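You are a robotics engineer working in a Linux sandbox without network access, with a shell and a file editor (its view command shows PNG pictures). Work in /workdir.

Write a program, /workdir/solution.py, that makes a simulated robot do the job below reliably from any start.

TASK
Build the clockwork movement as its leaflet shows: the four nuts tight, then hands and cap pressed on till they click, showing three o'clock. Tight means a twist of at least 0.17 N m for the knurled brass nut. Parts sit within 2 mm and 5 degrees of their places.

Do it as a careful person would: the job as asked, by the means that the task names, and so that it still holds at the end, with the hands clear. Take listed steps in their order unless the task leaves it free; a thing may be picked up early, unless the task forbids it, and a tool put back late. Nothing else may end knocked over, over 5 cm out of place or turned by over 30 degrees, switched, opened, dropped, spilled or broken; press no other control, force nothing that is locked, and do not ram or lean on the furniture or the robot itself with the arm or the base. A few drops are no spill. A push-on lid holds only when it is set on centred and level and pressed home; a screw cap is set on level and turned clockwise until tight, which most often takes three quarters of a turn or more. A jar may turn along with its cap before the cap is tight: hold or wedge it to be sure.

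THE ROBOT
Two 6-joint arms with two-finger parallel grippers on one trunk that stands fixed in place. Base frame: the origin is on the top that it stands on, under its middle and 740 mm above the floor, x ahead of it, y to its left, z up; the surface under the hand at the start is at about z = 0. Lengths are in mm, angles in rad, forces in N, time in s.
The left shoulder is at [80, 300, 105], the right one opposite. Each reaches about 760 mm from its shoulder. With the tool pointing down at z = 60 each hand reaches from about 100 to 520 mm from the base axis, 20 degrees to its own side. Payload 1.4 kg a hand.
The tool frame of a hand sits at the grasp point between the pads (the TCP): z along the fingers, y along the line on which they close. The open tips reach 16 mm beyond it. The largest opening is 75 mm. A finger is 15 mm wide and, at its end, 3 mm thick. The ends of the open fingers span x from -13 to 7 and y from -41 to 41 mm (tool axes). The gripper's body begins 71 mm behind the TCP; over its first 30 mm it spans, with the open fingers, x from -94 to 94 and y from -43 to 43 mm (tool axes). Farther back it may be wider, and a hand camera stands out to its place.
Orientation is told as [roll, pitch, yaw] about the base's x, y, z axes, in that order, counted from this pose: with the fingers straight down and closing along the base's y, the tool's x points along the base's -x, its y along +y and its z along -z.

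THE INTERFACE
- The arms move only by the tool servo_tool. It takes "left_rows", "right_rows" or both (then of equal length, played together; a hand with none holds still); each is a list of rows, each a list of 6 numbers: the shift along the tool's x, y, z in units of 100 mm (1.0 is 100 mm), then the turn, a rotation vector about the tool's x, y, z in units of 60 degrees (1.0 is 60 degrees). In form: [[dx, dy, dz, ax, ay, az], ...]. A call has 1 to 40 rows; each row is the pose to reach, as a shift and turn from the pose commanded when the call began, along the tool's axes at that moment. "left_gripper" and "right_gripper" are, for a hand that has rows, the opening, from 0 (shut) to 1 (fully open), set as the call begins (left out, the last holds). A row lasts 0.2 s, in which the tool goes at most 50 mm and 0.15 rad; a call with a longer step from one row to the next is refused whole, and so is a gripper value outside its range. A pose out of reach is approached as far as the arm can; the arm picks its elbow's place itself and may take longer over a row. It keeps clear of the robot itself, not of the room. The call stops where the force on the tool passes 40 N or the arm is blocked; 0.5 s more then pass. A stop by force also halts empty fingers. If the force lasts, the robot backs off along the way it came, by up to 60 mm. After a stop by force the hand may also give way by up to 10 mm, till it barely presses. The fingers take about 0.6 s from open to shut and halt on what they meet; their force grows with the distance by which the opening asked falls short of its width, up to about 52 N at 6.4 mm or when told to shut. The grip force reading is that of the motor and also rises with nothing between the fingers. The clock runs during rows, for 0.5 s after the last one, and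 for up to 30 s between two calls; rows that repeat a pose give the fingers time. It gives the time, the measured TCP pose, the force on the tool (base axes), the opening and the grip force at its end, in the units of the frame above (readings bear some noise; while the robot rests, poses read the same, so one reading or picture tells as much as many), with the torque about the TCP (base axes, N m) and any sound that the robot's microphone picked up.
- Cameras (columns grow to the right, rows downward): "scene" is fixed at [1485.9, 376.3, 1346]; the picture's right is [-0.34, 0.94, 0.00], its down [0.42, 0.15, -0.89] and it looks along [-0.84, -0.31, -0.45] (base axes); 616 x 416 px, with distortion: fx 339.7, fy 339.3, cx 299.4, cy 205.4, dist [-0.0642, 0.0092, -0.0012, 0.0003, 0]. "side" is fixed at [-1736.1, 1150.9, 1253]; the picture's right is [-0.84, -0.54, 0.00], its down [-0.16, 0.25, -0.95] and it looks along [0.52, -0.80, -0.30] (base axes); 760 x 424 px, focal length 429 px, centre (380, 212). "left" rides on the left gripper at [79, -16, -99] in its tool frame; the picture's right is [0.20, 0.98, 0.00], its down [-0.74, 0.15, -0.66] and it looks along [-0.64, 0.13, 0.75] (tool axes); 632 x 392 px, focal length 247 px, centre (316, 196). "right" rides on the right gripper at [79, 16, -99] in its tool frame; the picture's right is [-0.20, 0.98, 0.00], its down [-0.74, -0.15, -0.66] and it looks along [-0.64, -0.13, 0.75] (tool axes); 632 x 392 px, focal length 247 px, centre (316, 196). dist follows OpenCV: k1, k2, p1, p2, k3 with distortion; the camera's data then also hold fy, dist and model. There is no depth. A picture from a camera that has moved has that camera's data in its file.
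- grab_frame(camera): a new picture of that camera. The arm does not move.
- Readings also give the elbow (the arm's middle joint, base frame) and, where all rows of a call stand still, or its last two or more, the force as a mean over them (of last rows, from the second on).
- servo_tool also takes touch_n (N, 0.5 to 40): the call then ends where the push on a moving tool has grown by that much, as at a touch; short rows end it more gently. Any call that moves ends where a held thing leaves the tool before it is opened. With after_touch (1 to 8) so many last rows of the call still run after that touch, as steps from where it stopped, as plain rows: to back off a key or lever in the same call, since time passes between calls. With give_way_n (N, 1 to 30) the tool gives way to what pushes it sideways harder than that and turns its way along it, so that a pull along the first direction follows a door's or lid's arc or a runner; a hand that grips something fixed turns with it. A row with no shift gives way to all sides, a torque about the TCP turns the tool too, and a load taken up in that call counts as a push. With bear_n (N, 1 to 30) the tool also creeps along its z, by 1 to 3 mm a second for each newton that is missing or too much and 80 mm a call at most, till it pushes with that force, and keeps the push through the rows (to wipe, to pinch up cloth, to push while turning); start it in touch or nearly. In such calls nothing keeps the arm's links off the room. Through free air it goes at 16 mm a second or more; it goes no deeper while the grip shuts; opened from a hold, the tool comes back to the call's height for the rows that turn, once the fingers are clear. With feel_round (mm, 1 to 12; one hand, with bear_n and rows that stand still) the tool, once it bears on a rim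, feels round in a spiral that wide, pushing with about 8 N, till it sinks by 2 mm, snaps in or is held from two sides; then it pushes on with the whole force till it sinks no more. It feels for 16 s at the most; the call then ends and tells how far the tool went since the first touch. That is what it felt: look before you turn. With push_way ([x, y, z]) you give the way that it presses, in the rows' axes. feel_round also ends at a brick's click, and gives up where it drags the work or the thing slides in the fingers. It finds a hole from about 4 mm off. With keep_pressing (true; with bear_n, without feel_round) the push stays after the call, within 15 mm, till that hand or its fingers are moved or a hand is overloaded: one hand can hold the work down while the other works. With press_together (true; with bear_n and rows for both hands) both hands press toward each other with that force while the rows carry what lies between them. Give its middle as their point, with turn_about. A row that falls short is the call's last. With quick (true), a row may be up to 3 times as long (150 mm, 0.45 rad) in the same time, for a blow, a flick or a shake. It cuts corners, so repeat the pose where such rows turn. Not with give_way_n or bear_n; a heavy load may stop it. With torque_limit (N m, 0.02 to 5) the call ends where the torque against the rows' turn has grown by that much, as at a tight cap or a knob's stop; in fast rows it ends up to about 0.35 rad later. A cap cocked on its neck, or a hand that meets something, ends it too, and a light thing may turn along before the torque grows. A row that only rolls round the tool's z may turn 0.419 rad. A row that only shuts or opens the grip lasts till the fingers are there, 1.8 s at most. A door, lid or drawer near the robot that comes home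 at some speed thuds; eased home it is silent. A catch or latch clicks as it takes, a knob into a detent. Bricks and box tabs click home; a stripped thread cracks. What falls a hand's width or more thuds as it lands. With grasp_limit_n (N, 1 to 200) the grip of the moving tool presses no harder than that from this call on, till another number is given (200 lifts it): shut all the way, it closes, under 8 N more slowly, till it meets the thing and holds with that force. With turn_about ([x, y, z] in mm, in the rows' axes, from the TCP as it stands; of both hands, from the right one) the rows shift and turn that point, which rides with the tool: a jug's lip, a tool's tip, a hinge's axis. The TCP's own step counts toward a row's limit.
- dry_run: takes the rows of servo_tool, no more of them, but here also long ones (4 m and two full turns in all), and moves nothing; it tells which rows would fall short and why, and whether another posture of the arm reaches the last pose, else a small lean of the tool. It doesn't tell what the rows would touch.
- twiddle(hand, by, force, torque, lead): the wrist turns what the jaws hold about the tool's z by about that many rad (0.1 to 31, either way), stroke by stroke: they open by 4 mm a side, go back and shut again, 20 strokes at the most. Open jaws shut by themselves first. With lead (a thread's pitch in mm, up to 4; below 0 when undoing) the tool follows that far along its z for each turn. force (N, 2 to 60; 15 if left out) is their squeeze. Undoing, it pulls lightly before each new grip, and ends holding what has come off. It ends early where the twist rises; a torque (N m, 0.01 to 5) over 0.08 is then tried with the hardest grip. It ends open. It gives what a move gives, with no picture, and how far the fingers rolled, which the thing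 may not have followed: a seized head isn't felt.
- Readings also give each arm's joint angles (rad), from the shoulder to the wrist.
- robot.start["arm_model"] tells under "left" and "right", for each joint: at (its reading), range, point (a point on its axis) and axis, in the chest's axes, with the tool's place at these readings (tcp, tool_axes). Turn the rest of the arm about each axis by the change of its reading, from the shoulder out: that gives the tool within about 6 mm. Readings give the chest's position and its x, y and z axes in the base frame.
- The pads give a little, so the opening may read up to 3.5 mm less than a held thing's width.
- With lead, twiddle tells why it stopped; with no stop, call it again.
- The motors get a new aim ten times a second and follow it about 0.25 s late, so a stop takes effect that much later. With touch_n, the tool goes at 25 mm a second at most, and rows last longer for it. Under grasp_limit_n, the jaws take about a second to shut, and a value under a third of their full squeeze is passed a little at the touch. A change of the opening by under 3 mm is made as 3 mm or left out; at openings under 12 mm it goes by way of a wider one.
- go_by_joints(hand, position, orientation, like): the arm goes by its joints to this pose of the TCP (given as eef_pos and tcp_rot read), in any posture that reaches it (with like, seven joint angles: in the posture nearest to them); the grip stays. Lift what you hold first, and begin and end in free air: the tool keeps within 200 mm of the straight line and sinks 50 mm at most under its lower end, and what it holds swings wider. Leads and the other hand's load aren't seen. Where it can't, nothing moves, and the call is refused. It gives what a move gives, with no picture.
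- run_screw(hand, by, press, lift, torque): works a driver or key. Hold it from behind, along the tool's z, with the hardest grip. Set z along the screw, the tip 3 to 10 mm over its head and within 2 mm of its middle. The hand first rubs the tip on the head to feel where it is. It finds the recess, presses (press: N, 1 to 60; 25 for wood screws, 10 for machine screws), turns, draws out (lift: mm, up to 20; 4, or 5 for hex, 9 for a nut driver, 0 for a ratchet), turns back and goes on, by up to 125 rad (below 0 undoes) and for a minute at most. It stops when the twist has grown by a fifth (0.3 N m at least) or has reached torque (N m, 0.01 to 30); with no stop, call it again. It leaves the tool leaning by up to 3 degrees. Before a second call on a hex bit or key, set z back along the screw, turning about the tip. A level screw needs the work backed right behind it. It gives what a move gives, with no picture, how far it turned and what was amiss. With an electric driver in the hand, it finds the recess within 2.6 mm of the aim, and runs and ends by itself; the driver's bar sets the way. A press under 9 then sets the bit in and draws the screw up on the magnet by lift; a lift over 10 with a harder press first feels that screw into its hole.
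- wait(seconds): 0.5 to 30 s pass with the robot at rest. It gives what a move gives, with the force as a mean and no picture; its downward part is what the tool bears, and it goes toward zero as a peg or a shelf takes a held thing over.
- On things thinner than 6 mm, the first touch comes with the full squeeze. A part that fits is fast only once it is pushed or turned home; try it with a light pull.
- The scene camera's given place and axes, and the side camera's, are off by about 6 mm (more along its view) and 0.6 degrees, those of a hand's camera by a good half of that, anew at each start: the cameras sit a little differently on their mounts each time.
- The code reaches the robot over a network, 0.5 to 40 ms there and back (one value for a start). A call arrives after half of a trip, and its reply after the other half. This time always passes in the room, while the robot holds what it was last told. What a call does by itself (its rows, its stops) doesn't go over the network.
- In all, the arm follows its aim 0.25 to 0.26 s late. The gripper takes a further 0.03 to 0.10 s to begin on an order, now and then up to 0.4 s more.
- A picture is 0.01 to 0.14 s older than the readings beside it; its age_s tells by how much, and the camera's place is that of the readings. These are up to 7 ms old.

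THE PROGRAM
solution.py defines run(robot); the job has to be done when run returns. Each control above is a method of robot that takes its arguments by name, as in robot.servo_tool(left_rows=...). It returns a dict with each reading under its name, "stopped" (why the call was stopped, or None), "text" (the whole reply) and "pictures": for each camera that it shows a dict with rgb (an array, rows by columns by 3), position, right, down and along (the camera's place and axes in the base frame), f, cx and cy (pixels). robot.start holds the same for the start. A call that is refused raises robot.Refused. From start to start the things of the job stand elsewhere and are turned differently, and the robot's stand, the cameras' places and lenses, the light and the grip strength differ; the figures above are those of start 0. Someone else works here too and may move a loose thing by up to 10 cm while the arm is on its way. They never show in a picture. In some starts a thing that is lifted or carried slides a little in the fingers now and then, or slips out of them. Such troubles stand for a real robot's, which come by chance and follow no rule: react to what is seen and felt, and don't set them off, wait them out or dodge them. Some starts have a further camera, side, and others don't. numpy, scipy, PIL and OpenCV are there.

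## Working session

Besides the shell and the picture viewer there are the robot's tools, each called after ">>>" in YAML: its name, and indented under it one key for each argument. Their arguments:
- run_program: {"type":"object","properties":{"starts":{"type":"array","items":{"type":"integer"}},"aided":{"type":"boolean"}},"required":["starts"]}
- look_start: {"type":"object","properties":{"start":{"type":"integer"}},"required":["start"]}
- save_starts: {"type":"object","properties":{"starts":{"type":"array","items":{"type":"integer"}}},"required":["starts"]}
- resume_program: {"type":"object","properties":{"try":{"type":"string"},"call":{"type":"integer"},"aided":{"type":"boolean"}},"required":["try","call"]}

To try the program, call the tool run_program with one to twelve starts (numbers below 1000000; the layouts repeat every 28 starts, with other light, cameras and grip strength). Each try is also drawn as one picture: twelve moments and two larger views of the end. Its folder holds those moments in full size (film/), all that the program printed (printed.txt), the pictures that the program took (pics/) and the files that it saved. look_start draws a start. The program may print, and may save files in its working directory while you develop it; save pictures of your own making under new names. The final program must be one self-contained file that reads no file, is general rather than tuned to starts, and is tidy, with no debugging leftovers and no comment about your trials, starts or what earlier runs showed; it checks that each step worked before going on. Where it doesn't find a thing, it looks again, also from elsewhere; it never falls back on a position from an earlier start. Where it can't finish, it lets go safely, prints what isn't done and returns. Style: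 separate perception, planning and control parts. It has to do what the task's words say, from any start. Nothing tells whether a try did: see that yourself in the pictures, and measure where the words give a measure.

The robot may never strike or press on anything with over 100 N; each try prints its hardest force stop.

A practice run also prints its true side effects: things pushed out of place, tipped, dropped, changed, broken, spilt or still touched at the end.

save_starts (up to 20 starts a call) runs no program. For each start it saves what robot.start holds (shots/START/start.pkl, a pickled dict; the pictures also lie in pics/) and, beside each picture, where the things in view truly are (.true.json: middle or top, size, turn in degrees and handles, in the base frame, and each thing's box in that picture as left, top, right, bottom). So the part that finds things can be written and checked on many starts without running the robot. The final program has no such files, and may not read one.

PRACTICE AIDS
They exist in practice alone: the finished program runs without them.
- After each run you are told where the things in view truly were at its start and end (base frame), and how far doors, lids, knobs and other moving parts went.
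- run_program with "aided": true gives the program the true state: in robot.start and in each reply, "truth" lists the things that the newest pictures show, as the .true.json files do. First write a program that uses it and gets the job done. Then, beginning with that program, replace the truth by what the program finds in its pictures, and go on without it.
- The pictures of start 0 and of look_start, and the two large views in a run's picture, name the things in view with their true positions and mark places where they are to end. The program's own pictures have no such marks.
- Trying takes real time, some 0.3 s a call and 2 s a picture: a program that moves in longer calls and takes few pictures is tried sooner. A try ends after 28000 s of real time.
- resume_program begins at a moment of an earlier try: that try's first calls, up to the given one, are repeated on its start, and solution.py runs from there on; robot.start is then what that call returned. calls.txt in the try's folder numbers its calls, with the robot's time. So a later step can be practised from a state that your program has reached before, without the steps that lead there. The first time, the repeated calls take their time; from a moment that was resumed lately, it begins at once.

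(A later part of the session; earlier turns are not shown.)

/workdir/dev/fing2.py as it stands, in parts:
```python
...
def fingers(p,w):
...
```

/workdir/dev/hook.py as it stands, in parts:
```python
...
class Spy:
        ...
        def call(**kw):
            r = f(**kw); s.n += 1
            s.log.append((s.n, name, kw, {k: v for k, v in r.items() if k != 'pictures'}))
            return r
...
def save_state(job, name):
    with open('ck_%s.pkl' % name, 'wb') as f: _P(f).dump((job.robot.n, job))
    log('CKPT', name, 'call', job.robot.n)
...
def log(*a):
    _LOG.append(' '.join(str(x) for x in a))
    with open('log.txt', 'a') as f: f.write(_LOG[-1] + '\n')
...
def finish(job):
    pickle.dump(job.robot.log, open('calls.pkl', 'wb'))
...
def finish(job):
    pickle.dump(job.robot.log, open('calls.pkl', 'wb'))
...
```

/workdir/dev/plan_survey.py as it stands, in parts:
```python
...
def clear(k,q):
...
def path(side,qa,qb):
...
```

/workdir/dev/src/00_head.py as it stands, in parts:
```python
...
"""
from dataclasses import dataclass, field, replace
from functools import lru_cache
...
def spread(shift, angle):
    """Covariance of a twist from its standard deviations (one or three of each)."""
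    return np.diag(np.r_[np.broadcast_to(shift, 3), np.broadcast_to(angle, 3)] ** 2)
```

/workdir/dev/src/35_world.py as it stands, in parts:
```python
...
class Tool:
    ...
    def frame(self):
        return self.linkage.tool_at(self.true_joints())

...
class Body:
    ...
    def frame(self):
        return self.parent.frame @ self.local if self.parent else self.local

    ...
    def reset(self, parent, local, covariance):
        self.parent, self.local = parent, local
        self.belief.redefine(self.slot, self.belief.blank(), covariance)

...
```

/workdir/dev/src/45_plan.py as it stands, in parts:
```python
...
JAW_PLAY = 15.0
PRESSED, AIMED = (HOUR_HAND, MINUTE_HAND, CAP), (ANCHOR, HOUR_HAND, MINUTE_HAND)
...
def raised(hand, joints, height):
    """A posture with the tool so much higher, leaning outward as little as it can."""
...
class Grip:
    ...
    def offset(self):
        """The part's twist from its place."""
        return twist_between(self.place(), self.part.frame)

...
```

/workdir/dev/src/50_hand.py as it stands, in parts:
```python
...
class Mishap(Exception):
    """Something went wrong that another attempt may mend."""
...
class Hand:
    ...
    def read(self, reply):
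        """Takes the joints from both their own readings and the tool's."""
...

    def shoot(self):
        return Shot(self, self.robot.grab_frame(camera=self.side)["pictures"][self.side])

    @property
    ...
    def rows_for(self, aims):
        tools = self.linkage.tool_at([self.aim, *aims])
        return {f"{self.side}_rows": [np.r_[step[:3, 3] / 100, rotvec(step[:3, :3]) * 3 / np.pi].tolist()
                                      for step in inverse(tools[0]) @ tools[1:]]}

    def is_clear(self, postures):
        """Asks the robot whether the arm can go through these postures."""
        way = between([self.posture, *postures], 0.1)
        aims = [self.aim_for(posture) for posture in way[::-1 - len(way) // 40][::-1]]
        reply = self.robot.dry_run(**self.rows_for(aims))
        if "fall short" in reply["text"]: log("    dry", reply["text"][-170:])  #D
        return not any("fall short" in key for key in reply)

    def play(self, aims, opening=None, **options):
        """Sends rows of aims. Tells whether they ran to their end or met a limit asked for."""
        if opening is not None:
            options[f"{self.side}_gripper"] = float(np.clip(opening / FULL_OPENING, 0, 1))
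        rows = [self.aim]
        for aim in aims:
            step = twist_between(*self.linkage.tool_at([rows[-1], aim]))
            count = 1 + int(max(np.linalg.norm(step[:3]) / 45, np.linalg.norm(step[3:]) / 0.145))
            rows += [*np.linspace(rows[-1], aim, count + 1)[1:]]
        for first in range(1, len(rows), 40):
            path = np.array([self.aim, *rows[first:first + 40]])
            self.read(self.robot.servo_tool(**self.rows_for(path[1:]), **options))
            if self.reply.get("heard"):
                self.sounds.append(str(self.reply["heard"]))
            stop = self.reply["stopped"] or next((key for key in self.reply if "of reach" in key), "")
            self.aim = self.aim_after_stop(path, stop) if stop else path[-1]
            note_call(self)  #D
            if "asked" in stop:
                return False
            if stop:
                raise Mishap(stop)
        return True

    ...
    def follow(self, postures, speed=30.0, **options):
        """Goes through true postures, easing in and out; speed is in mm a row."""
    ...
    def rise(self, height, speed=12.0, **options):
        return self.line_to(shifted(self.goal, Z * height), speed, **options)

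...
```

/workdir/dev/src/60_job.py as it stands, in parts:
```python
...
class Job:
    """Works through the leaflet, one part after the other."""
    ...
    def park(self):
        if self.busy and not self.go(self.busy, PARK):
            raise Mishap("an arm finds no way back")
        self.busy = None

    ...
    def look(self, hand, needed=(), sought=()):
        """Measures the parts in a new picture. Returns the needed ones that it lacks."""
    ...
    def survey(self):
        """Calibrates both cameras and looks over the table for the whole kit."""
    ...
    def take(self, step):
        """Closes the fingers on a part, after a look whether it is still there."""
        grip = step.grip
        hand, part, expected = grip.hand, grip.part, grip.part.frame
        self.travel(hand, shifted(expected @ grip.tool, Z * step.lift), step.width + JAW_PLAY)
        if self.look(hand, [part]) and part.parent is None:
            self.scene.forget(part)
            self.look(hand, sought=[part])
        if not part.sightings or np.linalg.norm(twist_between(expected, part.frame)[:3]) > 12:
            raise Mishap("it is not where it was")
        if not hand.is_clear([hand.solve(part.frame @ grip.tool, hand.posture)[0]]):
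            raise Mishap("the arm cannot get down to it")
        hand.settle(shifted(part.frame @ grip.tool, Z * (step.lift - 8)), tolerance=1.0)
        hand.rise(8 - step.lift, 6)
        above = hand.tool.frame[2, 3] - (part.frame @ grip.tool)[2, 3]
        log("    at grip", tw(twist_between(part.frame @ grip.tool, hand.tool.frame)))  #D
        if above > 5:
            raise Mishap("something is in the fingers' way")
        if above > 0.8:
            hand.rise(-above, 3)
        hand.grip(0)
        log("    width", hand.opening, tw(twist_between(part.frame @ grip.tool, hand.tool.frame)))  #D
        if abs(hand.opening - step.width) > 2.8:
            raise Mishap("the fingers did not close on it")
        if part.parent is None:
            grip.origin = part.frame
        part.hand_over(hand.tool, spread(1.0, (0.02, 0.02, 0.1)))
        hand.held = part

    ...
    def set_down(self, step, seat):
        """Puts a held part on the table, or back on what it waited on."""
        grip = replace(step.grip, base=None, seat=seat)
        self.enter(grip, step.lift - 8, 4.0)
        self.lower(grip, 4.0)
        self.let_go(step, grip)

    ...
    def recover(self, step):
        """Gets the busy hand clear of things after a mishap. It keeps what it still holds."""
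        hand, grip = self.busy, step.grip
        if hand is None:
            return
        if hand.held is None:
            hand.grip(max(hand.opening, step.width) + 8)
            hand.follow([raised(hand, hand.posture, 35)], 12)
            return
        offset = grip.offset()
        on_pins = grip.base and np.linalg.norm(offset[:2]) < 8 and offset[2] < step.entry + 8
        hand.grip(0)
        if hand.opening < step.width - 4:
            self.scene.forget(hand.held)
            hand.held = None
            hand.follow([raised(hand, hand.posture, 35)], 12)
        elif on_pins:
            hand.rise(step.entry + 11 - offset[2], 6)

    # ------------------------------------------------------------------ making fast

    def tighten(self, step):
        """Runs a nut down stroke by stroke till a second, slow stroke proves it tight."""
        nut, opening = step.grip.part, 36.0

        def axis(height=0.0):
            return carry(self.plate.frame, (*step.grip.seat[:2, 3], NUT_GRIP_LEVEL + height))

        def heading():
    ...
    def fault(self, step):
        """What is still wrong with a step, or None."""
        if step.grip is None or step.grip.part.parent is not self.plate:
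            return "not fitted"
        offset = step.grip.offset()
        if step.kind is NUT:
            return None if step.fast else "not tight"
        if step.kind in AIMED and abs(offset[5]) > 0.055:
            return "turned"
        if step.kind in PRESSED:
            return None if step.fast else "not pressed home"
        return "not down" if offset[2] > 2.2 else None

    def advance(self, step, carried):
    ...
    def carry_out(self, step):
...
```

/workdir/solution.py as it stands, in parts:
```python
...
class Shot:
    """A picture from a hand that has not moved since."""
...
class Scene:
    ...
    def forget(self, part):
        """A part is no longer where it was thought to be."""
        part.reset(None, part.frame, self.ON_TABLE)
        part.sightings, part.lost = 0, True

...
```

```bash
cd /workdir/dev; cat src/45_plan*; cat hook.py x1.py x2.py sum.sh lg.sh
```

```text
# =============================================================================
# Planning: places, grips and routes
# =============================================================================

WHEEL_LEVEL, FRAME_LEVEL, DIAL_LEVEL = 22.3, 77.0, 80.4
NUT_LOOSE, NUT_TIGHT, NUT_GRIP_LEVEL = 86.0, 80.5, 85.8
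HOUR_LEVEL, MINUTE_LEVEL, CAP_LEVEL = 91.6, 100.5, 109.0
JAW_PLAY = 15.0
PRESSED, AIMED = (HOUR_HAND, MINUTE_HAND, CAP), (ANCHOR, HOUR_HAND, MINUTE_HAND)

RAISED = np.array([0, 0.3, 1.35, 1.3, 1.57, 0])
PARK = np.array([-0.45, -0.5, 1.7, 1.45, 1.57, 0])
LOOKOUTS = {"left": [(0.35, -0.35, 1.9, 1.4, 1.45, 0.2), (0.5, -0.3, 1.85, 1.2, 1.3, 1.25),
                     (0.15, 0.2, 1.35, 1.4, 1.2, 0.65), (-0.15, -0.05, 1.75, 1.05, 1.2, 0.75)],
            "right": [(0.05, -0.3, 1.85, 1.35, 1.6, 0), (0.2, -0.4, 1.95, 1.3, 1.6, -1.45),
                      (-0.25, -0.6, 2.2, 1.0, 1.1, 1.05), (0.9, -0.1, 1.6, 1.4, 1.65, -0.15),
                      (0.55, -0.1, 1.8, 1.4, 1.2, 1.5), (0.85, 0.05, 1.7, 1.05, 1.25, 1.7)]}


@dataclass
class Step:
    """One step of the leaflet: how a part is held and where on the back plate it goes."""
    kind: Kind
    holds: list          # the left hand's fingertip points and headings in the part's frame
    width: float         # of the part between the pads
    lift: float          # frees it from what it waits on
    seats: list          # its like poses on the back plate
    gates: tuple         # heights of the pin tips that it has to pass, from the top
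    grip: object = None  # the grip that was last used for it
    fast: bool = False   # whether it is screwed tight or has clicked
    tried: list = field(default_factory=list)    # hands and poses with which it was reached for

    @property
    def entry(self):
        return self.gates[0] - self.seats[0][2, 3]

    @property
    def slack(self):
        """How high over its place the part may stay when it is only set on."""
        return 5.0 if self.kind in PRESSED else 2.0


def on_axis(height, headings=np.arange(24) * np.pi / 12):
    return [(Z * height, heading) for heading in headings]


def like_seats(kind, at, height, yaw=0.0):
    count = kind.symmetry or 8
    return [flat(*at, height, yaw + k * 2 * np.pi / count) for k in range(count)]


def leaflet():
    steps = [Step(kind, on_axis(max(36, kind.face + 4.5)), 11.7, 32,
                  like_seats(kind, PINS[kind.name], WHEEL_LEVEL),
                  (PIN_TOP if any(PINS[kind.name]) else ARBOR_TOP,)) for kind in TRAIN]
    steps.append(Step(FRONT_PLATE, on_axis(5.2), 19.6, 25,
                      like_seats(FRONT_PLATE, (0, 0), FRAME_LEVEL), (ARBOR_TOP, STUD_TOP)))
    steps += [Step(NUT, on_axis(3.0), 23.5, 22, like_seats(NUT, STUDS[k], NUT_LOOSE), (STUD_TOP,))
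              for k in (0, 3, 1, 2)]
    across_ring = [(np.r_[polar(51.8, angle), 3.5], angle + side * np.pi / 2)
                   for angle in np.radians(np.arange(15, 346, 15)) for side in (1, -1)]
    steps.append(Step(DIAL, across_ring, 19.5, 22, [flat(0, 0, DIAL_LEVEL)], (FRAME_LEVEL + 10,)))
    pointer_in_view = on_axis(2.5, np.radians([-20, -7, 6, *range(135, 226, 15)]))
    steps.append(Step(HOUR_HAND, pointer_in_view, 14.2, 22,
                      [flat(0, 0, HOUR_LEVEL, -np.pi / 2)], (ARBOR_TOP,)))
    steps.append(Step(MINUTE_HAND, pointer_in_view, 12.4, 22,
                      [flat(0, 0, MINUTE_LEVEL)], (ARBOR_TOP,)))
    steps.append(Step(CAP, on_axis(2.5), 13.0, 22, like_seats(CAP, (0, 0), CAP_LEVEL), (ARBOR_TOP,)))
    return steps


def tool_pose(point, heading, tilt):
    """A tool with its fingertips at a point, leaning toward its heading by the tilt."""
    rotation = turn(Z * heading) @ turn(-Y * tilt) @ TOOL_DOWN
    return pose(point - rotation @ (4 * np.sin(tilt) - 1, 0, TIP), rotation)


def box(x, y, z):
    return np.array([(a, b, c) for a in x for b in y for c in z], float)


@lru_cache
def gripper_solids(side, opening):
    """The corners and the face planes of the convex pieces of a gripper and its camera."""
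    pieces = [box((-94, 20), (-46, 46), (-130, -71)),
              box((20, 98), (-40, 4) if side == "left" else (-4, 40), (-124, -82)),
              box((-64, 14), (-opening / 2 - 26, opening / 2 + 26), (-71, -52))]
    for finger in (1, -1):
        tip, knee, root = finger_corners(opening, finger)
        pieces += [np.r_[tip + (0, 0, TIP - FINGER[0][0]), knee], np.r_[knee, root]]
    planes = [np.unique(ConvexHull(piece).equations.round(5), axis=0) for piece in pieces]
    return np.concatenate(pieces), planes


def clearance(hand, tools, opening, obstacles):
    """How far a gripper at these poses, with what it holds, keeps off some balls."""
    corners, planes = gripper_solids(hand.side, round(opening))
    gaps = []
    for tool in tools:
        points = carry(inverse(tool), obstacles[:, :3])
        near = np.linalg.norm(points - (0, 0, -60), axis=1) < 150 + obstacles[:, 3]
        gap = 50.0
        for faces in planes:
            outside = (points[near] @ faces[:, :3].T + faces[:, 3]).max(1) - obstacles[near, 3]
            gap = outside.min(initial=gap)
        if hand.held:
            kind, points = hand.held.kind, carry(inverse(hand.held.local), points)
            near = np.linalg.norm(points, axis=1) < kind.bulk + 25 + obstacles[:, 3]
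            gap = (kind.shape.distance(points[near]) - obstacles[near, 3]).min(initial=gap)
        gaps.append(min(gap, carry(tool, corners)[:, 2].min() + 10))
    return np.array(gaps)


def chain_of_balls(corners, radius):
    points = np.concatenate([np.linspace(a, b, 2 + int(np.linalg.norm(np.subtract(b, a)) / 25))
                             for a, b in zip(corners, corners[1:])])
    return np.c_[points, np.full(len(points), radius)]


def longest_run(flags):
    """The slice of the longest unbroken run of true values."""
    changes = np.flatnonzero(np.diff(np.r_[0, flags, 0])).reshape(-1, 2)
    return slice(*max(changes, key=np.ptp, default=(0, 0)))


def between(postures, pace):
    """Postures along straight lines in the joints, at most this far apart."""
    return np.concatenate([np.linspace(a, b, 2 + int(np.abs(b - a).max() / pace))[1:]
                           for a, b in zip(postures, postures[1:])])


def raised(hand, joints, height):
    """A posture with the tool so much higher, leaning outward as little as it can."""
    tool = hand.linkage.tool_at(joints)
    outward = np.r_[unit(tool[:2, 3] - hand.linkage.base), 0]
    postures, margins = hand.solve([nudged(tool, np.r_[Z * height, np.cross(outward, Z) * lean])
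                                    for lean in np.arange(0, 0.9, 0.07)], joints)
    return postures[np.argmax(np.minimum(margins, 0.04))]


def halfway(hand, start, end):
    """A posture between two others, with the tool on the straight line between theirs."""
    middle = (start + end) / 2
    tools = hand.linkage.tool_at([start, end, middle])
    posture, margin = hand.solve(pose(tools[:2, :3, 3].mean(0), tools[2, :3, :3]), middle)
    return posture if margin > 0.02 else middle


@dataclass
class Grip:
    hand: object
    part: Body
    tool: np.ndarray     # the tool's pose in the part's frame
    base: Body           # what takes the part; None for the table
    seat: np.ndarray     # the part's pose on the base
    score: float
    origin: np.ndarray   # where the part waited

    def place(self):
        return self.base.frame @ self.seat if self.base else self.seat

    def offset(self):
        """The part's twist from its place."""
        return twist_between(self.place(), self.part.frame)

    def over_place(self, height, yaw=0.0):
        """The tool's pose that holds the part so high over its place, and so turned."""
        return self.place() @ flat(0, 0, height, yaw) @ inverse(self.part.local)


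class Planner:
    """Finds tool poses and routes that the arms reach and that keep off other things."""

    def __init__(self, scene, hands):
        self.scene, self.hands = scene, hands
        self.fixtures = [chain_of_balls([(0, 0, 0), (0, 0, 25)], 55),
                         chain_of_balls([(0, 0, 50), (-30, 0, 400)], 32)]
        for x, y in (hand.linkage.base for hand in hands):
            self.fixtures += [chain_of_balls([(x, y, 0), (x, y, 65)], 38), [(x, y, 105, 57)],
                              chain_of_balls([(x + 28, y - 92, 0), (x + 28, y + 92, 0)], 9)]

    def fence_off_leaflet(self):
        """The leaflet leans somewhere behind the kit, so the arms stay out of there."""
        points = np.concatenate([carry(part.frame, part.kind.skin) for part in self.scene.known])
        middle = self.scene.plate.frame[1, 3]
        foot = points[np.abs(points[:, 1] - middle) < 240, 0].max() + 20
        self.fixtures += [chain_of_balls([(foot + 22, y, 0), (foot + 142, y, 265)], 20)
                          for y in middle + np.arange(-225, 226, 25)]

    def obstacles(self, hand, without=()):
        """Balls (x, y, z, radius) that stand for the parts and the rest of the robot."""
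        balls = [np.c_[carry(part.frame, part.kind.balls[:, :3]), part.kind.balls[:, 3]]
                 for part in self.scene.known if part not in without]
        for other in self.hands:
            if other is not hand:
                tool, joints, _ = other.linkage.chain(PARK)
                balls.append(chain_of_balls([*joints[1:], tool[:3, 3]], 45))
                balls.append(chain_of_balls(carry(tool, [(-70, 0, -95), (70, 0, -95)]), 45))
        return np.concatenate(self.fixtures + balls)

    def routes(self, hand, goal, opening):
        """Lists of postures that lead to a goal past the things in between, the best first."""
        linkage, start = hand.linkage, hand.tool.true_joints()
        obstacles = self.obstacles(hand, [hand.held])
        ends = linkage.tool_at([start, goal])
        end_gaps = clearance(hand, ends, opening, obstacles)
        ups = [[end] + [raised(hand, end, height) for height in (20, 45, 75, 115)]
               for end in (start, goal)]
        tight = []
        for a, b, straight in sorted(np.ndindex(5, 5, 2), key=sum):
            middle = [halfway(hand, ups[0][a], ups[1][b])] * straight
            corners = [ups[0][a], *middle, ups[1][b], goal]
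            tools, wanted = linkage.tool_at(between([start, *corners], 0.04)), 18.0
            for end, gap in zip(ends, end_gaps):
                aside = np.linalg.norm(tools[:, :2, 3] - end[:2, 3], axis=1)
                aside += 60 * np.linalg.norm(tools[:, :3, :3] - end[:3, :3], axis=(1, 2))
                wanted = np.minimum(wanted, gap - 2 + 0.2 * aside)
            spare = (clearance(hand, tools, opening, obstacles) - wanted).min()
            self.spare = spare  #D
            if spare >= 0:
                yield corners
            else:
                tight.append((spare, corners))
        tight.sort(key=lambda route: -route[0])
        self.spare = tight[0][0] if tight else 0  #D
        yield from (corners for spare, corners in tight if spare > tight[0][0] - 4)

    def choose_grip(self, step, parts):
        """The best part, hand and grip for a step, or None.

        Where no grip suits both ends of the way, it is one that sets the part down
        on a free spot between the arms.
        """
        def best(base, seats):
            grips = [self.best_grip(hand, part, step, base, seats)
                     for hand in self.hands for part in parts]
            return max(filter(None, grips), key=lambda grip: grip.score, default=None)

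        direct = best(self.scene.plate, step.seats)
        if step.kind.rest or direct and direct.score > 7:
            return direct
        aside = best(None, self.free_spots(step))
        return aside if aside and (not direct or aside.score > direct.score + 10) else direct

    def free_spots(self, step):
        """Poses on the table, near its middle, where the part of a step has room."""
        spots = np.array([(x, y, 4) for x in range(170, 340, 20) for y in range(-200, 20, 20)])
        for part in self.scene.known:
            room = part.kind.shape.distance(carry(inverse(part.frame), spots))
            spots = spots[room > step.kind.radius + 24]
        spots = spots[np.argsort(np.linalg.norm(spots[:, :2] - (230, -50), axis=1))]
        yaws = [yaw_of(self.scene.plate.frame @ seat) for seat in step.seats]
        return [flat(x, y, 0, yaw + more) for x, y, _ in spots[:2] for yaw in yaws
                for more in ((-0.6, 0, 0.6) if len(yaws) == 1 else (0,))]

    def best_grip(self, hand, part, step, base, seats):
        mirror = 1 if hand.side == "left" else -1
        grips = np.array([tool_pose(point * (1, mirror, 1), heading * mirror, tilt)
                          for point, heading in step.holds for tilt in np.arange(-3, 10) * 0.08])
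        places = [base.frame @ seat if base else seat for seat in seats]
        entry, obstacles = step.entry + 11 if base else step.lift, self.obstacles(hand, [part])

        def ease(frame, height, wanted):
            tools = frame @ grips[wanted]
            joints, margin = hand.solve([tools, pose(Z * height) @ tools])
            result, margin = np.full(len(grips), -np.inf), margin.min(0)
            result[wanted] = np.where(margin > 0.02, 30 * np.minimum(margin, 0.14)
                                      - 0.8 * np.abs(joints[0, :, 5]), -np.inf)
            return result

        def room(frame, height, n):
            tools = [shifted(frame @ grips[n], Z * z) for z in np.linspace(0, height, 4)]
            gap = clearance(hand, tools, step.width + JAW_PLAY, obstacles).min()
            return min(gap, 9) + 3 * min(gap - 3, 0)

        taking = ease(part.frame, step.lift, np.ones(len(grips), bool))
        taking -= 9 * np.arccos(np.clip(-grips[:, 2, 2], -1, 1))
        for tool in (tool for other, tool in step.tried if other is hand):
            change = np.abs(part.frame @ grips - tool)[:, :3]
            taking -= 14 * np.all(change < (0.1, 0.1, 0.1, 12), axis=(1, 2))
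        if not seats or np.isinf(taking).all():
            return None
        bounds = np.array([taking + ease(place, entry, np.isfinite(taking)) for place in places])
        best, least, rooms = None, -np.inf, {}
        for k, n in zip(*np.unravel_index(np.argsort(-bounds, axis=None), bounds.shape)):
            if bounds[k, n] + 9 <= least:
                break
            if n not in rooms:
                rooms[n] = room(part.frame, step.lift, n)
            if bounds[k, n] + rooms[n] > least:
                score = bounds[k, n] + min(rooms[n], room(places[k], entry, n))
                if score > least:
                    best, least = Grip(hand, part, grips[n], base, seats[k], score, part.frame), score
                    best.note = "%s %s room %.1f tilt %.2f score %.1f" % (hand.side, "" if base else "ASIDE", score - bounds[k, n], (n % 13 - 3) * 0.08, score)  #D
        return best

    def choose_stroke(self, part, point, opening):
        """The hand that best works round a point from above, its headings and its tilt."""
        options = []
        for hand in self.hands:
            offset = point[:2] - hand.linkage.base
            headings = np.arctan2(offset[1], offset[0]) + np.linspace(1.68, -1.68, 25)
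            beneath = [part, self.scene.plate, *self.scene.of_kind(FRONT_PLATE)]
            obstacles = self.obstacles(hand, beneath)
            for tilt in np.arange(0, 0.6, 0.08):
                tools = np.array([tool_pose(point, heading, tilt) for heading in headings])
                free = hand.solve([tools, pose(Z * 10) @ tools])[1].min(0) > 0.03
                free &= clearance(hand, tools, opening, obstacles) > 4
                run = headings[longest_run(free)]
                options.append((len(run) - 14 * tilt, hand, run, tilt))
        return max(options, key=lambda option: option[0])[1:]

# ---------------------------------------------------------------- development harness
import pickle, time, sys, glob, traceback
np.set_printoptions(precision=2, suppress=True, linewidth=220)
class Spy:
    def __init__(s, robot, n=0):
        s._r = robot; s.start = robot.start; s.Refused = robot.Refused; s.n = n; s.log = []
    def __getattr__(s, name):
        f = getattr(s._r, name)
        def call(**kw):
            r = f(**kw); s.n += 1
            s.log.append((s.n, name, kw, {k: v for k, v in r.items() if k != 'pictures'}))
            return r
        return call
class _P(pickle.Pickler):
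    def persistent_id(s, o):
        if isinstance(o, Spy): return ('robot', '')
        if isinstance(o, Kind): return ('kind', o.name)
        if isinstance(o, (Shot,)): return ('none', '')
        if isinstance(o, dict) and 'pictures' in o: return ('reply', {k: v for k, v in o.items() if k != 'pictures'})
        if isinstance(o, type) and globals().get(o.__name__) is o and o.__module__ == Kind.__module__: return ('class', o.__name__)
def _new(c): return object.__new__(c)
def _red(s, o):
    if type(o).__module__ == Kind.__module__ and hasattr(o, '__dict__') and not isinstance(o, type): return (object.__new__, (type(o),), o.__dict__)
    return NotImplemented
_P.reducer_override = _red
def save_state(job, name):
    with open('ck_%s.pkl' % name, 'wb') as f: _P(f).dump((job.robot.n, job))
    log('CKPT', name, 'call', job.robot.n)
def load_state(path, robot):
    spy = Spy(robot) if robot else None
    class U(pickle.Unpickler):
        def persistent_load(s, p):
            return {'robot': lambda: spy, 'kind': lambda: [k for k in KIT if k.name == p[1]][0], 'none': lambda: None, 'reply': lambda: p[1], 'class': lambda: globals()[p[1]]}[p[0]]()
    n, job = U(open(path, 'rb')).load()
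    if spy: spy.n = n
    return job
_LOG = []
def log(*a):
    _LOG.append(' '.join(str(x) for x in a))
    with open('log.txt', 'a') as f: f.write(_LOG[-1] + '\n')
def short(p): return "".join(w[:3] for w in p.kind.name.split())
def tw(t): return '[%5.1f %5.1f %5.1f |%5.1f %5.1f %5.1f]' % (*t[:3], *np.degrees(t[3:]))
def overlay_shot(scene, shot, name):
    im = cv2.resize(shot.picture.rgb, None, fx=2, fy=2, interpolation=cv2.INTER_CUBIC); cam = shot.hand.camera.frame
    for k, p in enumerate(scene.known):
        o = trace(shot.picture, cam, p.kind.shape, p.frame, [(q.kind.shape, q.frame) for q in scene.known if q is not p and np.linalg.norm(q.frame[:3, 3] - p.frame[:3, 3]) < q.kind.bulk + p.kind.bulk + 50])
        for x, y in np.rint(o.pixels * 2 + 0.5).astype(int): im[y, x] = im[y, x - 1] = im[y - 1, x] = [(0, 255, 255), (255, 0, 255), (0, 255, 0), (255, 0, 0)][scene.parts.index(p) % 4]
    cv2.imwrite(name + '.jpg', im[::-1, ::-1, ::-1], [cv2.IMWRITE_JPEG_QUALITY, 92])
def finish(job):
    pickle.dump(job.robot.log, open('calls.pkl', 'wb'))
KEYS = ['stopped', 'text', 'time_s', 'chest position', 'chest axes', 'head pan, tilt', 'taken', 'pictures', 'arm_model', 'truth']
def extras(reply): return [(k, v) for k, v in reply.items() if k not in KEYS and k[:4] not in ('left', 'righ', 'stop')]
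_LAG = []
def note_call(hand):
    _LAG.append((hand.side, hand.aim.copy(), hand.tool.joints.copy(), hand.reading('contact_force'), hand.reading('moment'), hand.reply['stopped']))
    e = extras(hand.reply)
    if e or (hand.reply['stopped'] and 'torque grew' not in hand.reply['stopped']): log('      ! call', hand.robot.n, hand.reply['stopped'], e)
_PRE = [None]; _TRUE = {}
def note_before(job, shot):
    import io
    f = io.BytesIO(); _P(f).dump((job.robot.n, job)); _PRE[0] = f.getvalue()
def note_look(job, shot, msg, keep):
    n = job.robot.n
    held = shot.hand.held
    if held is not None:
        g = [s.grip for s in job.steps if s.grip and s.grip.part is held][-1]
        msg = ['held ' + tw(twist_between(inverse(g.tool), held.local))] + msg
    log('    look', n, shot.hand.side, '|'.join(msg))
    overlay_shot(job.scene, shot, 'o%03d' % n)
    if keep:
        open('pre%03d.pkl' % n, 'wb').write(_PRE[0]); cv2.imwrite('raw%03d_%s.png' % (n, shot.hand.side), shot.picture.rgb[..., ::-1])
    T = job.robot.log[-1][3].get('truth')
    if T:
        T = T['things'] if isinstance(T, dict) else T
        ch = []
        for t in T:
            v = (*t['centre'], t['yaw'], t['tilt']); old = _TRUE.setdefault(t['name'], [])
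            if 'brass nut' in t['name']: v = (*v[:3], 0, v[4])
            if 'wick' in t['name']: continue
            if old and not any(np.abs(np.subtract(v, o)).max() < 2.5 for o in (old if 'brass nut' in t['name'] else old[-1:])): ch.append('%s %s' % (t['name'].split()[-2][:5] + t['name'].split()[-1][:2], [int(x) for x in v])); old.append(v)
            if not old or ('brass nut' in t['name'] and n < 30): old.append(v)
        if ch: log('      true:', *ch)
def report(job, tag, g):
    h = g.hand
    log('   ', tag, job.robot.n, 't %.0f' % h.reply['time_s'], tw(g.offset()), 'F', h.reading('contact_force'), 'w', h.opening)
def finish(job):
    pickle.dump(job.robot.log, open('calls.pkl', 'wb'))
def steps_from(job, first, last=99):
    try:
        for k, step in enumerate(job.steps):
            if first <= k <= last:
                job.carry_out(step); save_state(job, 's%d' % k)
        job.park(); log('FINISHED', [s.fast for s in job.steps[6:]])
    except Exception: log(traceback.format_exc())
    finally: finish(job)
def run(robot):
    job = Job(Spy(robot))
    try: job.survey(); save_state(job, 'survey')
    except Exception: return log(traceback.format_exc())
    steps_from(job, 0)
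def run(robot):
    job = load_state('/workdir/runs/026_start108/ck_s10.pkl', robot)
    for h in job.hands: h.sounds = []
    for a, b in zip(job.steps[11:], leaflet()[11:]): a.holds = b.holds
    steps_from(job, 11)
#!/bin/bash
cd /workdir/runs; for d in $(ls -d $1_*); do echo "== $d"; grep -E "MISHAP|FINISHED|Error|Impasse|missing \['|  ! call|NEAR|stirred|pressed|ASIDE|dry " $d/log.txt | grep -v "'snap'" | sed -e 's/look \([0-9]*\).*| NEAR/look \1 NEAR/' | cut -c1-190 | head -${2:-16}; done
#!/bin/bash
cd /workdir/runs; d=$(ls -dt 0* | head -1); echo $d; cat $d/log.txt
```

```bash
cd /workdir/runs; for d in 02*; do echo $d $(stat -c %y $d/log.txt 2>/dev/null | cut -c12-19) $(ls -tr $d/*.jpg 2>/dev/null | head -1 | xargs -r stat -c %y | cut -c12-19) $(wc -l < $d/calls.txt) $(tail -1 $d/log.txt | cut -c1-80); done; ls 026_start108 | head -30
```

```text
020_start8 02:25:59 243 inc 242 yaw -51.7 aim -51.6 M [-0.03 -0.01 0.01] w 0.0 None [] [('plate', [33
021_start8 02:58:07 02:33:41 458 CKPT s13 call 458
022_start101 1
022_start102 1
022_start103 1
022_start107 1
022_start108 1
022_start110 1
022_start112 1
022_start124 1
023_start108 03:53:25 03:29:54 381
024_start108 03:57:20 145 {'stopped': None, 'text': "right hand would fall short: row 23, 24, 25, 26, 27,
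025_start108 480
026_start108 04:54:08 04:11:51 762 FINISHED [np.True_, np.True_, np.True_, np.True_, False, True, True, True]
calls.pkl
calls.txt
ck_m395.pkl
ck_m401.pkl
ck_m599.pkl
ck_m600.pkl
ck_m601.pkl
ck_s0.pkl
ck_s1.pkl
ck_s10.pkl
ck_s11.pkl
ck_s12.pkl
ck_s13.pkl
ck_s2.pkl
ck_s3.pkl
ck_s4.pkl
ck_s5.pkl
ck_s6.pkl
ck_s7.pkl
ck_s8.pkl
ck_s9.pkl
ck_survey.pkl
film
film.png
log.txt
o003.jpg
o005.jpg
o007.jpg
o009.jpg
o013.jpg
tail: cannot open '022_start101/log.txt' for reading: No such file or directory
tail: cannot open '022_start102/log.txt' for reading: No such file or directory
tail: cannot open '022_start103/log.txt' for reading: No such file or directory
tail: cannot open '022_start107/log.txt' for reading: No such file or directory
tail: cannot open '022_start108/log.txt' for reading: No such file or directory
tail: cannot open '022_start110/log.txt' for reading: No such file or directory
tail: cannot open '022_start112/log.txt' for reading: No such file or directory
tail: cannot open '022_start124/log.txt' for reading: No such file or directory
tail: cannot open '025_start108/log.txt' for reading: No such file or directory
```

```bash
cd /workdir/dev; cp -r src src_old3; python - <<'P'
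import re
def sub(f, a, b, n=1):
    s=open(f).read(); assert s.count(a)>=1, (f,a); open(f,'w').write(s.replace(a,b,n))
sub('src/00_head.py', 'from dataclasses', 'from contextlib import suppress\nfrom dataclasses')
sub('src/45_plan.py', "    fast: bool = False   # whether it is screwed tight or has clicked\n",
 "    fast: bool = False   # whether it is screwed tight or has clicked\n    refits: int = 0      # how often it has been set right on its pin\n")
J='src/60_job.py'
sub(J, "        grip = step.grip\n        self.take(step)\n        if step.fast:", "        grip = step.grip\n        self.take(step)\n        step.refits += 1\n        if step.fast:")
sub(J, '''        if step.kind in AIMED and abs(offset[5]) > 0.055:
            return "turned"
        if step.kind in PRESSED:
            return None if step.fast else "not pressed home"
        return "not down" if offset[2] > 2.2 else None
''', '''        most_turn, most_height = (0.055, 2.2) if step.refits < 2 else (0.087, 3.5)
        if step.kind in AIMED and abs(offset[5]) > most_turn:
            return "turned"
        if step.kind in PRESSED:
            return None if step.fast else "not pressed home"
        return "not down" if offset[2] > most_height else None
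''')
sub(J, '''        if hand.opening < step.width - 4:
            self.scene.forget(hand.held)
            hand.held = None
            hand.follow([raised(hand, hand.posture, 35)], 12)
        elif on_pins:
            hand.rise(step.entry + 11 - offset[2], 6)
''', '''        if hand.opening < step.width - 4:
            self.look_for_fallen(step, on_pins)
        elif on_pins:
            hand.rise(step.entry + 11 - offset[2], 6)

    def look_for_fallen(self, step, on_pins):
        """A part has left the fingers. It may have slid down its pins; else it is sought anew."""
        grip, hand, part = step.grip, step.grip.hand, step.grip.part
        hand.held = None
        self.scene.forget(part)
        hand.follow([raised(hand, hand.posture, 35)], 12, opening=step.width + JAW_PLAY)
        if on_pins:
            part.reset(grip.base, grip.seat, spread((0.5, 0.5, 2), (0.01, 0.01, 0.2)))
            if self.look(hand, [part]):
                self.scene.forget(part)
''')
s=open(J).read()
s+='''
    def withdraw(self):
        """Puts back what is still held, or else lowers it till it rests, and gets clear."""
        hand = self.busy
        for step in self.steps:
            if hand and step.grip and step.grip.part is hand.held:
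                with suppress(Mishap):
                    self.set_down(step, step.grip.origin)
        if hand and hand.held:
            with suppress(Mishap):
                hand.rise(-hand.held.frame[2, 3], 5, touch_n=8)
            hand.held = None
            with suppress(Mishap):
                hand.grip(hand.opening + JAW_PLAY)
                hand.rise(40)
        with suppress(Mishap):
            self.park()

    def build(self):
        try:
            self.survey()
            for step in self.steps:
                self.carry_out(step)
                save_state(self, "s%d" % self.steps.index(step))  #D
        except (Mishap, Impasse) as trouble:
            print(f"Giving up: {trouble}.")
            log("Impasse", trouble)  #D
        finally:
            self.withdraw()
        undone = [f"{step.kind.name} {self.fault(step)}" for step in self.steps if self.fault(step)]
        print(f"Not done: {', '.join(undone)}." if undone else "The movement is built.")
        log("FINISHED", undone)  #D


def run(robot):
    Job(robot).build()
'''
open(J,'w').write(s)
H='src/50_hand.py'
sub(H, '''    def shoot(self):
        return Shot(self, self.robot.grab_frame(camera=self.side)["pictures"][self.side])
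''', '''    def call(self, control, **arguments):
        try:
            return getattr(self.robot, control)(**arguments)
        except self.robot.Refused as refusal:
            raise Mishap(f"the robot refused: {refusal}") from refusal

    def shoot(self):
        return Shot(self, self.call("grab_frame", camera=self.side)["pictures"][self.side])
''')
sub(H, 'self.robot.dry_run(**self.rows_for(aims))', 'self.call("dry_run", **self.rows_for(aims))')
sub(H, 'self.robot.servo_tool(**self.rows_for(path[1:]), **options)', 'self.call("servo_tool", **self.rows_for(path[1:]), **options)')
open('x1.py','w').write('''def run(robot):
    job = Job(Spy(robot))
    try: job.build()
    except Exception: log(traceback.format_exc())
    finally: finish(job)
''')
P
./mk.sh hook.py x1.py; python -c "import ast;ast.parse(open('/workdir/solution.py').read())"; grep -n "sightings" src/35_world.py; (nohup sh -c 'for i in $(seq 1 60); do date; top -b -n1 | head -14 | tail -12; sleep 120; done' > /tmp/top.log 2>&1 &)
```

```text
109:        self.sightings, self.lost = 0, False
```

>>> run_program:
  starts: [201,202,203,204]
  aided: true

```text
start 201: the program ran to its end; ended at 740 s after 325 calls; force stops 0; side effects: none; picture: runs/027_start201/film.png
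truly, at the start (base frame, mm): clock back plate middle [286.0, 105.0, 59.0], turned -89.0 degrees; great wheel middle [215.0, 319.0, 37.0], turned -81.0 degrees; minute wheel middle [304.0, 380.0, 37.0], turned -81.0 degrees; small wheel middle [318.0, 287.0, 37.0], turned -81.0 degrees; escape wheel middle [389.0, 391.0, 37.0], turned -81.0 degrees; blue steel anchor middle [402.0, 302.0, 37.0], turned -81.0 degrees; clock front plate middle [332.0, -252.0, 21.0], turned -87.0 degrees; clock dial middle [385.0, -72.0, 6.0], turned -81.0 degrees; plate rest middle [332.0, -252.0, 7.0], turned -87.0 degrees; peg board middle [299.0, 332.0, 15.0], turned -81.0 degrees; wick pin middle [411.0, 487.0, 66.0], turned -90.0 degrees; wick pin block middle [410.0, 510.0, 20.0], turned 0.0 degrees; wick pin middle [412.0, 535.0, 66.0], turned -90.0 degrees; wooden wick bridge middle [260.0, 490.0, 9.0], turned -4.0 degrees; clockwork leaflet middle [574.0, 95.0, 133.0], turned -90.0 degrees; candle mould foot middle [265.0, 635.0, 13.0], turned -90.0 degrees
truly, at the end (base frame, mm): clock back plate middle [286.0, 105.0, 59.0], turned -89.0 degrees; great wheel middle [238.0, 105.0, 50.0], turned -149.0 degrees; minute wheel middle [287.0, 105.0, 50.0], turned -161.0 degrees; small wheel middle [314.0, 132.0, 50.0], turned -90.0 degrees; escape wheel middle [335.0, 106.0, 50.0], turned -88.0 degrees; blue steel anchor middle [358.0, 106.0, 50.0], turned -89.0 degrees; clock front plate middle [287.0, 105.0, 85.0], turned -89.0 degrees; clock dial middle [385.0, -72.0, 6.0], turned -81.0 degrees; knurled brass nut middle [366.0, 158.0, 88.0], turned 20.0 degrees; knurled brass nut middle [367.0, 54.0, 88.0], turned -112.0 degrees; short hour hand middle [274.0, -98.0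, 5.0], turned -58.0 degrees; peg board middle [299.0, 332.0, 15.0], turned -81.0 degrees; wooden wick bridge middle [260.0, 490.0, 9.0], turned -4.0 degrees; wick pin middle [411.0, 487.0, 66.0], turned -90.0 degrees; wick pin middle [412.0, 535.0, 66.0], turned -90.0 degrees; plate rest middle [332.0, -252.0, 7.0], turned -87.0 degrees
nut: the arm cannot get there
nut: the arm cannot get there
nut: the arm cannot get there
nut: the arm cannot get there
nut: the arm cannot get there
nut: the arm cannot get there
nut: the arm cannot get there
nut: the arm cannot get there
nut: the arm cannot get there

start 202: the program ran to its end; ended at 683 s after 296 calls; force stops 0; side effects: none; picture: runs/027_start202/film.png
truly, at the start (base frame, mm): clock back plate middle [309.0, 106.0, 59.0], turned -84.0 degrees; great wheel middle [213.0, 342.0, 37.0], turned -86.0 degrees; minute wheel middle [306.0, 395.0, 37.0], turned -86.0 degrees; small wheel middle [312.0, 301.0, 37.0], turned -86.0 degrees; escape wheel middle [392.0, 399.0, 37.0], turned -86.0 degrees; blue steel anchor middle [397.0, 309.0, 37.0], turned -86.0 degrees; clock front plate middle [430.0, -269.0, 21.0], turned -84.0 degrees; clock dial middle [386.0, -75.0, 6.0], turned -80.0 degrees; plate rest middle [430.0, -269.0, 7.0], turned -84.0 degrees; peg board middle [297.0, 348.0, 15.0], turned -86.0 degrees; wick pin middle [411.0, 487.0, 66.0], turned -90.0 degrees; wick pin block middle [410.0, 510.0, 20.0], turned 0.0 degrees; wick pin middle [412.0, 535.0, 66.0], turned -90.0 degrees; wooden wick bridge middle [260.0, 490.0, 9.0], turned -4.0 degrees; clockwork leaflet middle [574.0, 95.0, 133.0], turned -90.0 degrees; candle mould foot middle [265.0, 635.0, 13.0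], turned -90.0 degrees
truly, at the end (base frame, mm): clock back plate middle [309.0, 106.0, 59.0], turned -84.0 degrees; great wheel middle [261.0, 101.0, 50.0], turned 155.0 degrees; minute wheel middle [310.0, 106.0, 50.0], turned -157.0 degrees; small wheel middle [334.0, 136.0, 50.0], turned -83.0 degrees; escape wheel middle [357.0, 111.0, 50.0], turned -86.0 degrees; blue steel anchor middle [380.0, 113.0, 50.0], turned -84.0 degrees; clock front plate middle [310.0, 106.0, 85.0], turned -84.0 degrees; clock dial middle [386.0, -75.0, 6.0], turned -80.0 degrees; knurled brass nut middle [384.0, 166.0, 88.0], turned 175.0 degrees; knurled brass nut middle [394.0, 62.0, 88.0], turned 14.0 degrees; peg board middle [297.0, 348.0, 15.0], turned -86.0 degrees; wick pin middle [411.0, 487.0, 66.0], turned -90.0 degrees; wooden wick bridge middle [260.0, 490.0, 9.0], turned -4.0 degrees; wick pin middle [412.0, 535.0, 66.0], turned -90.0 degrees; wick pin block middle [410.0, 510.0, 20.0], turned 0.0 degrees; plate rest middle [429.0, -270.0, 7.0], turned -84.0 degrees

start 203: the program ran to its end; ended at 760 s after 337 calls; force stops 0; side effects: none; picture: runs/027_start203/film.png
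truly, at the start (base frame, mm): clock back plate middle [309.0, 116.0, 59.0], turned -90.0 degrees; great wheel middle [225.0, 351.0, 37.0], turned -105.0 degrees; minute wheel middle [331.0, 372.0, 37.0], turned -105.0 degrees; small wheel middle [307.0, 281.0, 37.0], turned -105.0 degrees; escape wheel middle [413.0, 348.0, 37.0], turned -105.0 degrees; blue steel anchor middle [390.0, 261.0, 37.0], turned -105.0 degrees; clock front plate middle [428.0, -252.0, 21.0], turned -96.0 degrees; clock dial middle [387.0, -57.0, 6.0], turned -86.0 degrees; plate rest middle [428.0, -252.0, 7.0], turned -96.0 degrees; peg board middle [307.0, 329.0, 15.0], turned -105.0 degrees; wick pin middle [411.0, 487.0, 66.0], turned -90.0 degrees; wick pin block middle [410.0, 510.0, 20.0], turned 0.0 degrees; wick pin middle [412.0, 535.0, 66.0], turned -90.0 degrees; wooden wick bridge middle [260.0, 490.0, 9.0], turned -4.0 degrees; clockwork leaflet middle [574.0, 95.0, 133.0], turned -90.0 degrees; candle mould foot middle [265.0, 635.0, 13.0], turned -90.0 degrees
truly, at the end (base frame, mm): clock back plate middle [309.0, 116.0, 59.0], turned -90.0 degrees; great wheel middle [261.0, 116.0, 50.0], turned 148.0 degrees; minute wheel middle [310.0, 116.0, 50.0], turned -162.0 degrees; small wheel middle [337.0, 143.0, 50.0], turned -91.0 degrees; escape wheel middle [357.0, 116.0, 50.0], turned -92.0 degrees; blue steel anchor middle [381.0, 116.0, 50.0], turned -90.0 degrees; clock front plate middle [310.0, 116.0, 85.0], turned -90.0 degrees; clock dial middle [387.0, -57.0, 6.0], turned -86.0 degrees; knurled brass nut middle [389.0, 168.0, 88.0], turned -53.0 degrees; knurled brass nut middle [389.0, 64.0, 88.0], turned -43.0 degrees; short hour hand middle [245.0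, -94.0, 5.0], turned -64.0 degrees; peg board middle [307.0, 330.0, 15.0], turned -105.0 degrees; wooden wick bridge middle [260.0, 490.0, 9.0], turned -4.0 degrees; wick pin middle [411.0, 487.0, 66.0], turned -90.0 degrees; wick pin middle [412.0, 535.0, 66.0], turned -90.0 degrees; wick pin block middle [410.0, 510.0, 20.0], turned 0.0 degrees
small wheel: stopped in row 8 (left hand): the held thing left the tool; the commanded pose is now the measured one
escape wheel: it sticks on its way down

start 204: the program ran to its end; ended at 589 s after 296 calls; force stops 0; side effects: none; picture: runs/027_start204/film.png
truly, at the start (base frame, mm): clock back plate middle [331.0, 100.0, 59.0], turned -90.0 degrees; great wheel middle [238.0, 297.0, 37.0], turned -87.0 degrees; minute wheel middle [332.0, 350.0, 37.0], turned -87.0 degrees; small wheel middle [337.0, 256.0, 37.0], turned -87.0 degrees; escape wheel middle [418.0, 352.0, 37.0], turned -87.0 degrees; blue steel anchor middle [422.0, 262.0, 37.0], turned -87.0 degrees; clock front plate middle [336.0, -269.0, 21.0], turned -77.0 degrees; clock dial middle [396.0, -93.0, 6.0], turned -82.0 degrees; peg board middle [322.0, 302.0, 15.0], turned -87.0 degrees; plate rest middle [336.0, -269.0, 7.0], turned -77.0 degrees; wick pin middle [411.0, 487.0, 66.0], turned -90.0 degrees; wick pin block middle [410.0, 510.0, 20.0], turned 0.0 degrees; wick pin middle [412.0, 535.0, 66.0], turned -90.0 degrees; wooden wick bridge middle [260.0, 490.0, 9.0], turned -4.0 degrees; clockwork leaflet middle [574.0, 95.0, 133.0], turned -90.0 degrees; candle mould foot middle [265.0, 635.0, 13.0], turned -90.0 degrees
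truly, at the end (base frame, mm): clock back plate middle [331.0, 101.0, 59.0], turned -90.0 degrees; great wheel middle [282.0, 100.0, 50.0], turned -90.0 degrees; minute wheel middle [331.0, 100.0, 50.0], turned -162.0 degrees; small wheel middle [358.0, 128.0, 50.0], turned 1.0 degrees; escape wheel middle [379.0, 101.0, 50.0], turned -89.0 degrees; blue steel anchor middle [402.0, 101.0, 50.0], turned -89.0 degrees; clock front plate middle [331.0, 101.0, 85.0], turned -90.0 degrees; clock dial middle [396.0, -93.0, 6.0], turned -82.0 degrees; knurled brass nut middle [410.0, 153.0, 88.0], turned -77.0 degrees; knurled brass nut middle [411.0, 49.0, 95.0], turned -20.0 degrees; wick pin middle [411.0, 487.0, 66.0], turned -90.0 degrees; wooden wick bridge middle [260.0, 490.0, 9.0], turned -4.0 degrees; peg board middle [322.0, 303.0, 15.0], turned -87.0 degrees; wick pin middle [412.0, 535.0, 66.0], turned -90.0 degrees; plate rest middle [336.0, -269.0, 7.0], turned -77.0 degrees; wick pin block middle [410.0, 510.0, 20.0], turned 0.0 degrees
nut: the arm cannot get there
nut: the arm cannot get there
nut: the arm cannot get there
nut: the arm cannot get there
nut: the arm cannot get there
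nut: the arm cannot get there
nut: the arm cannot get there
nut: the arm cannot get there
nut: the arm cannot get there
nut: the arm cannot get there
nut: the arm cannot get there
nut: the arm cannot get there
nut: the arm cannot get there
nut: the arm cannot get there
nut: the arm cannot get there
nut: the arm cannot get there
nut: the arm cannot get there
nut: the arm cannot get there
Giving up: the nut is still not tight.
Not done: nut not tight, nut not fitted, nut not fitted, dial not fitted, hour hand not fitted, minute hand not fitted, cap not fitted.
```

```bash
cd /workdir/runs; for d in 027*; do echo $d $(stat -c %y $d/log.txt 2>/dev/null | cut -c12-19) $(ls -tr $d/*.jpg 2>/dev/null | head -1 | xargs -r stat -c %y | cut -c12-19) $(wc -l < $d/calls.txt); tail -4 $d/log.txt | cut -c1-200; tail -2 $d/calls.txt | cut -c1-200; tail -3 $d/printed.txt; done; head -40 /tmp/top.log
```

```text
027_start201 05:25:34 05:08:01 325
                             ~~~~~~~~~~~~~~~~^^^^^^
  File "<string>", line 20, in __eq__
ValueError: The truth value of an array with more than one element is ambiguous. Use a.any() or a.all()

324 735.7 s dry_run
325 740.2 s servo_tool
nut: the arm cannot get there
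nut: the arm cannot get there
nut: the arm cannot get there
027_start202 05:24:07 05:07:59 296
                             ~~~~~~~~~~~~~~~~^^^^^^
  File "<string>", line 20, in __eq__
ValueError: The truth value of an array with more than one element is ambiguous. Use a.any() or a.all()

295 678.1 s dry_run
296 682.6 s servo_tool
027_start203 05:26:15 05:07:55 337
                             ~~~~~~~~~~~~~~~~^^^^^^
  File "<string>", line 20, in __eq__
ValueError: The truth value of an array with more than one element is ambiguous. Use a.any() or a.all()

336 755.4 s dry_run
337 759.8 s servo_tool
small wheel: stopped in row 8 (left hand): the held thing left the tool; the commanded pose is now the measured one
escape wheel: it sticks on its way down
027_start204 05:20:37 05:08:00 296
MISHAP 292 nut the arm cannot get there
CKPT m292 call 292
Impasse the nut is still not tight
FINISHED ['nut not tight', 'nut not fitted', 'nut not fitted', 'dial not fitted', 'hour hand not fitted', 'minute hand not fitted', 'cap not fitted']
295 581.8 s dry_run
296 589.1 s servo_tool
nut: the arm cannot get there
Giving up: the nut is still not tight.
Not done: nut not tight, nut not fitted, nut not fitted, dial not fitted, hour hand not fitted, minute hand not fitted, cap not fitted.
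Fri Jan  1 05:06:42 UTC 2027
%Cpu(s):  0.0 us,  2.4 sy,  0.0 ni, 97.6 id,  0.0 wa,  0.0 hi,  0.0 si,  0.0 st 
MiB Mem :   3984.7 total,   3729.0 free,    325.6 used,    108.3 buff/cache     
MiB Swap:      0.0 total,      0.0 free,      0.0 used.   3659.1 avail Mem 

  PID USER      PR  NI    VIRT    RES    SHR S  %CPU  %MEM     TIME+ COMMAND
    1 root      10 -10   65596  13608   9992 S   0.0   0.3   1:05.13 process_a+
    2 root      20   0       0      0      0 S   0.0   0.0   0:00.00 kthreadd
    3 root      20   0       0      0      0 S   0.0   0.0   0:00.00 pool_work+
    4 root       0 -20       0      0      0 I   0.0   0.0   0:00.00 kworker/R+
    5 root       0 -20       0      0      0 I   0.0   0.0   0:00.00 kworker/R+
    6 root       0 -20       0      0      0 I   0.0   0.0   0:00.00 kworker/R+
    7 root       0 -20       0      0      0 I   0.0   0.0   0:00.00 kworker/R+
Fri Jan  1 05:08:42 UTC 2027
%Cpu(s): 51.2 us,  0.0 sy,  0.0 ni, 48.8 id,  0.0 wa,  0.0 hi,  0.0 si,  0.0 st 
MiB Mem :   3984.7 total,   3074.0 free,    799.6 used,    333.8 buff/cache     
MiB Swap:      0.0 total,      0.0 free,      0.0 used.   3185.1 avail Mem 

  PID USER      PR  NI    VIRT    RES    SHR S  %CPU  %MEM     TIME+ COMMAND
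 6600 agent     20   0  557640 181128  55820 R  99.1   4.4   0:14.89 python3.13
    1 root      10 -10   70904  17696   9992 S   0.0   0.4   1:05.54 process_a+
    2 root      20   0       0      0      0 S   0.0   0.0   0:00.00 kthreadd
    3 root      20   0       0      0      0 S   0.0   0.0   0:00.00 pool_work+
    4 root       0 -20       0      0      0 I   0.0   0.0   0:00.00 kworker/R+
    5 root       0 -20       0      0      0 I   0.0   0.0   0:00.00 kworker/R+
    6 root       0 -20       0      0      0 I   0.0   0.0   0:00.00 kworker/R+
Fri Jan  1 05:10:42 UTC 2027
%Cpu(s):  0.0 us,  0.0 sy,  0.0 ni,100.0 id,  0.0 wa,  0.0 hi,  0.0 si,  0.0 st 
MiB Mem :   3984.7 total,   3019.4 free,    815.6 used,    372.9 buff/cache     
MiB Swap:      0.0 total,      0.0 free,      0.0 used.   3169.1 avail Mem 

  PID USER      PR  NI    VIRT    RES    SHR S  %CPU  %MEM     TIME+ COMMAND
    1 root      10 -10   71036  17860   9992 S   0.0   0.4   1:06.13 process_a+
    2 root      20   0       0      0      0 S   0.0   0.0   0:00.00 kthreadd
    3 root      20   0       0      0      0 S   0.0   0.0   0:00.00 pool_work+
    4 root       0 -20       0      0      0 I   0.0   0.0   0:00.00 kworker/R+
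    5 root       0 -20       0      0      0 I   0.0   0.0   0:00.00 kworker/R+
    6 root       0 -20       0      0      0 I   0.0   0.0   0:00.00 kworker/R+
    7 root       0 -20       0      0      0 I   0.0   0.0   0:00.00 kworker/R+
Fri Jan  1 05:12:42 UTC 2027
```

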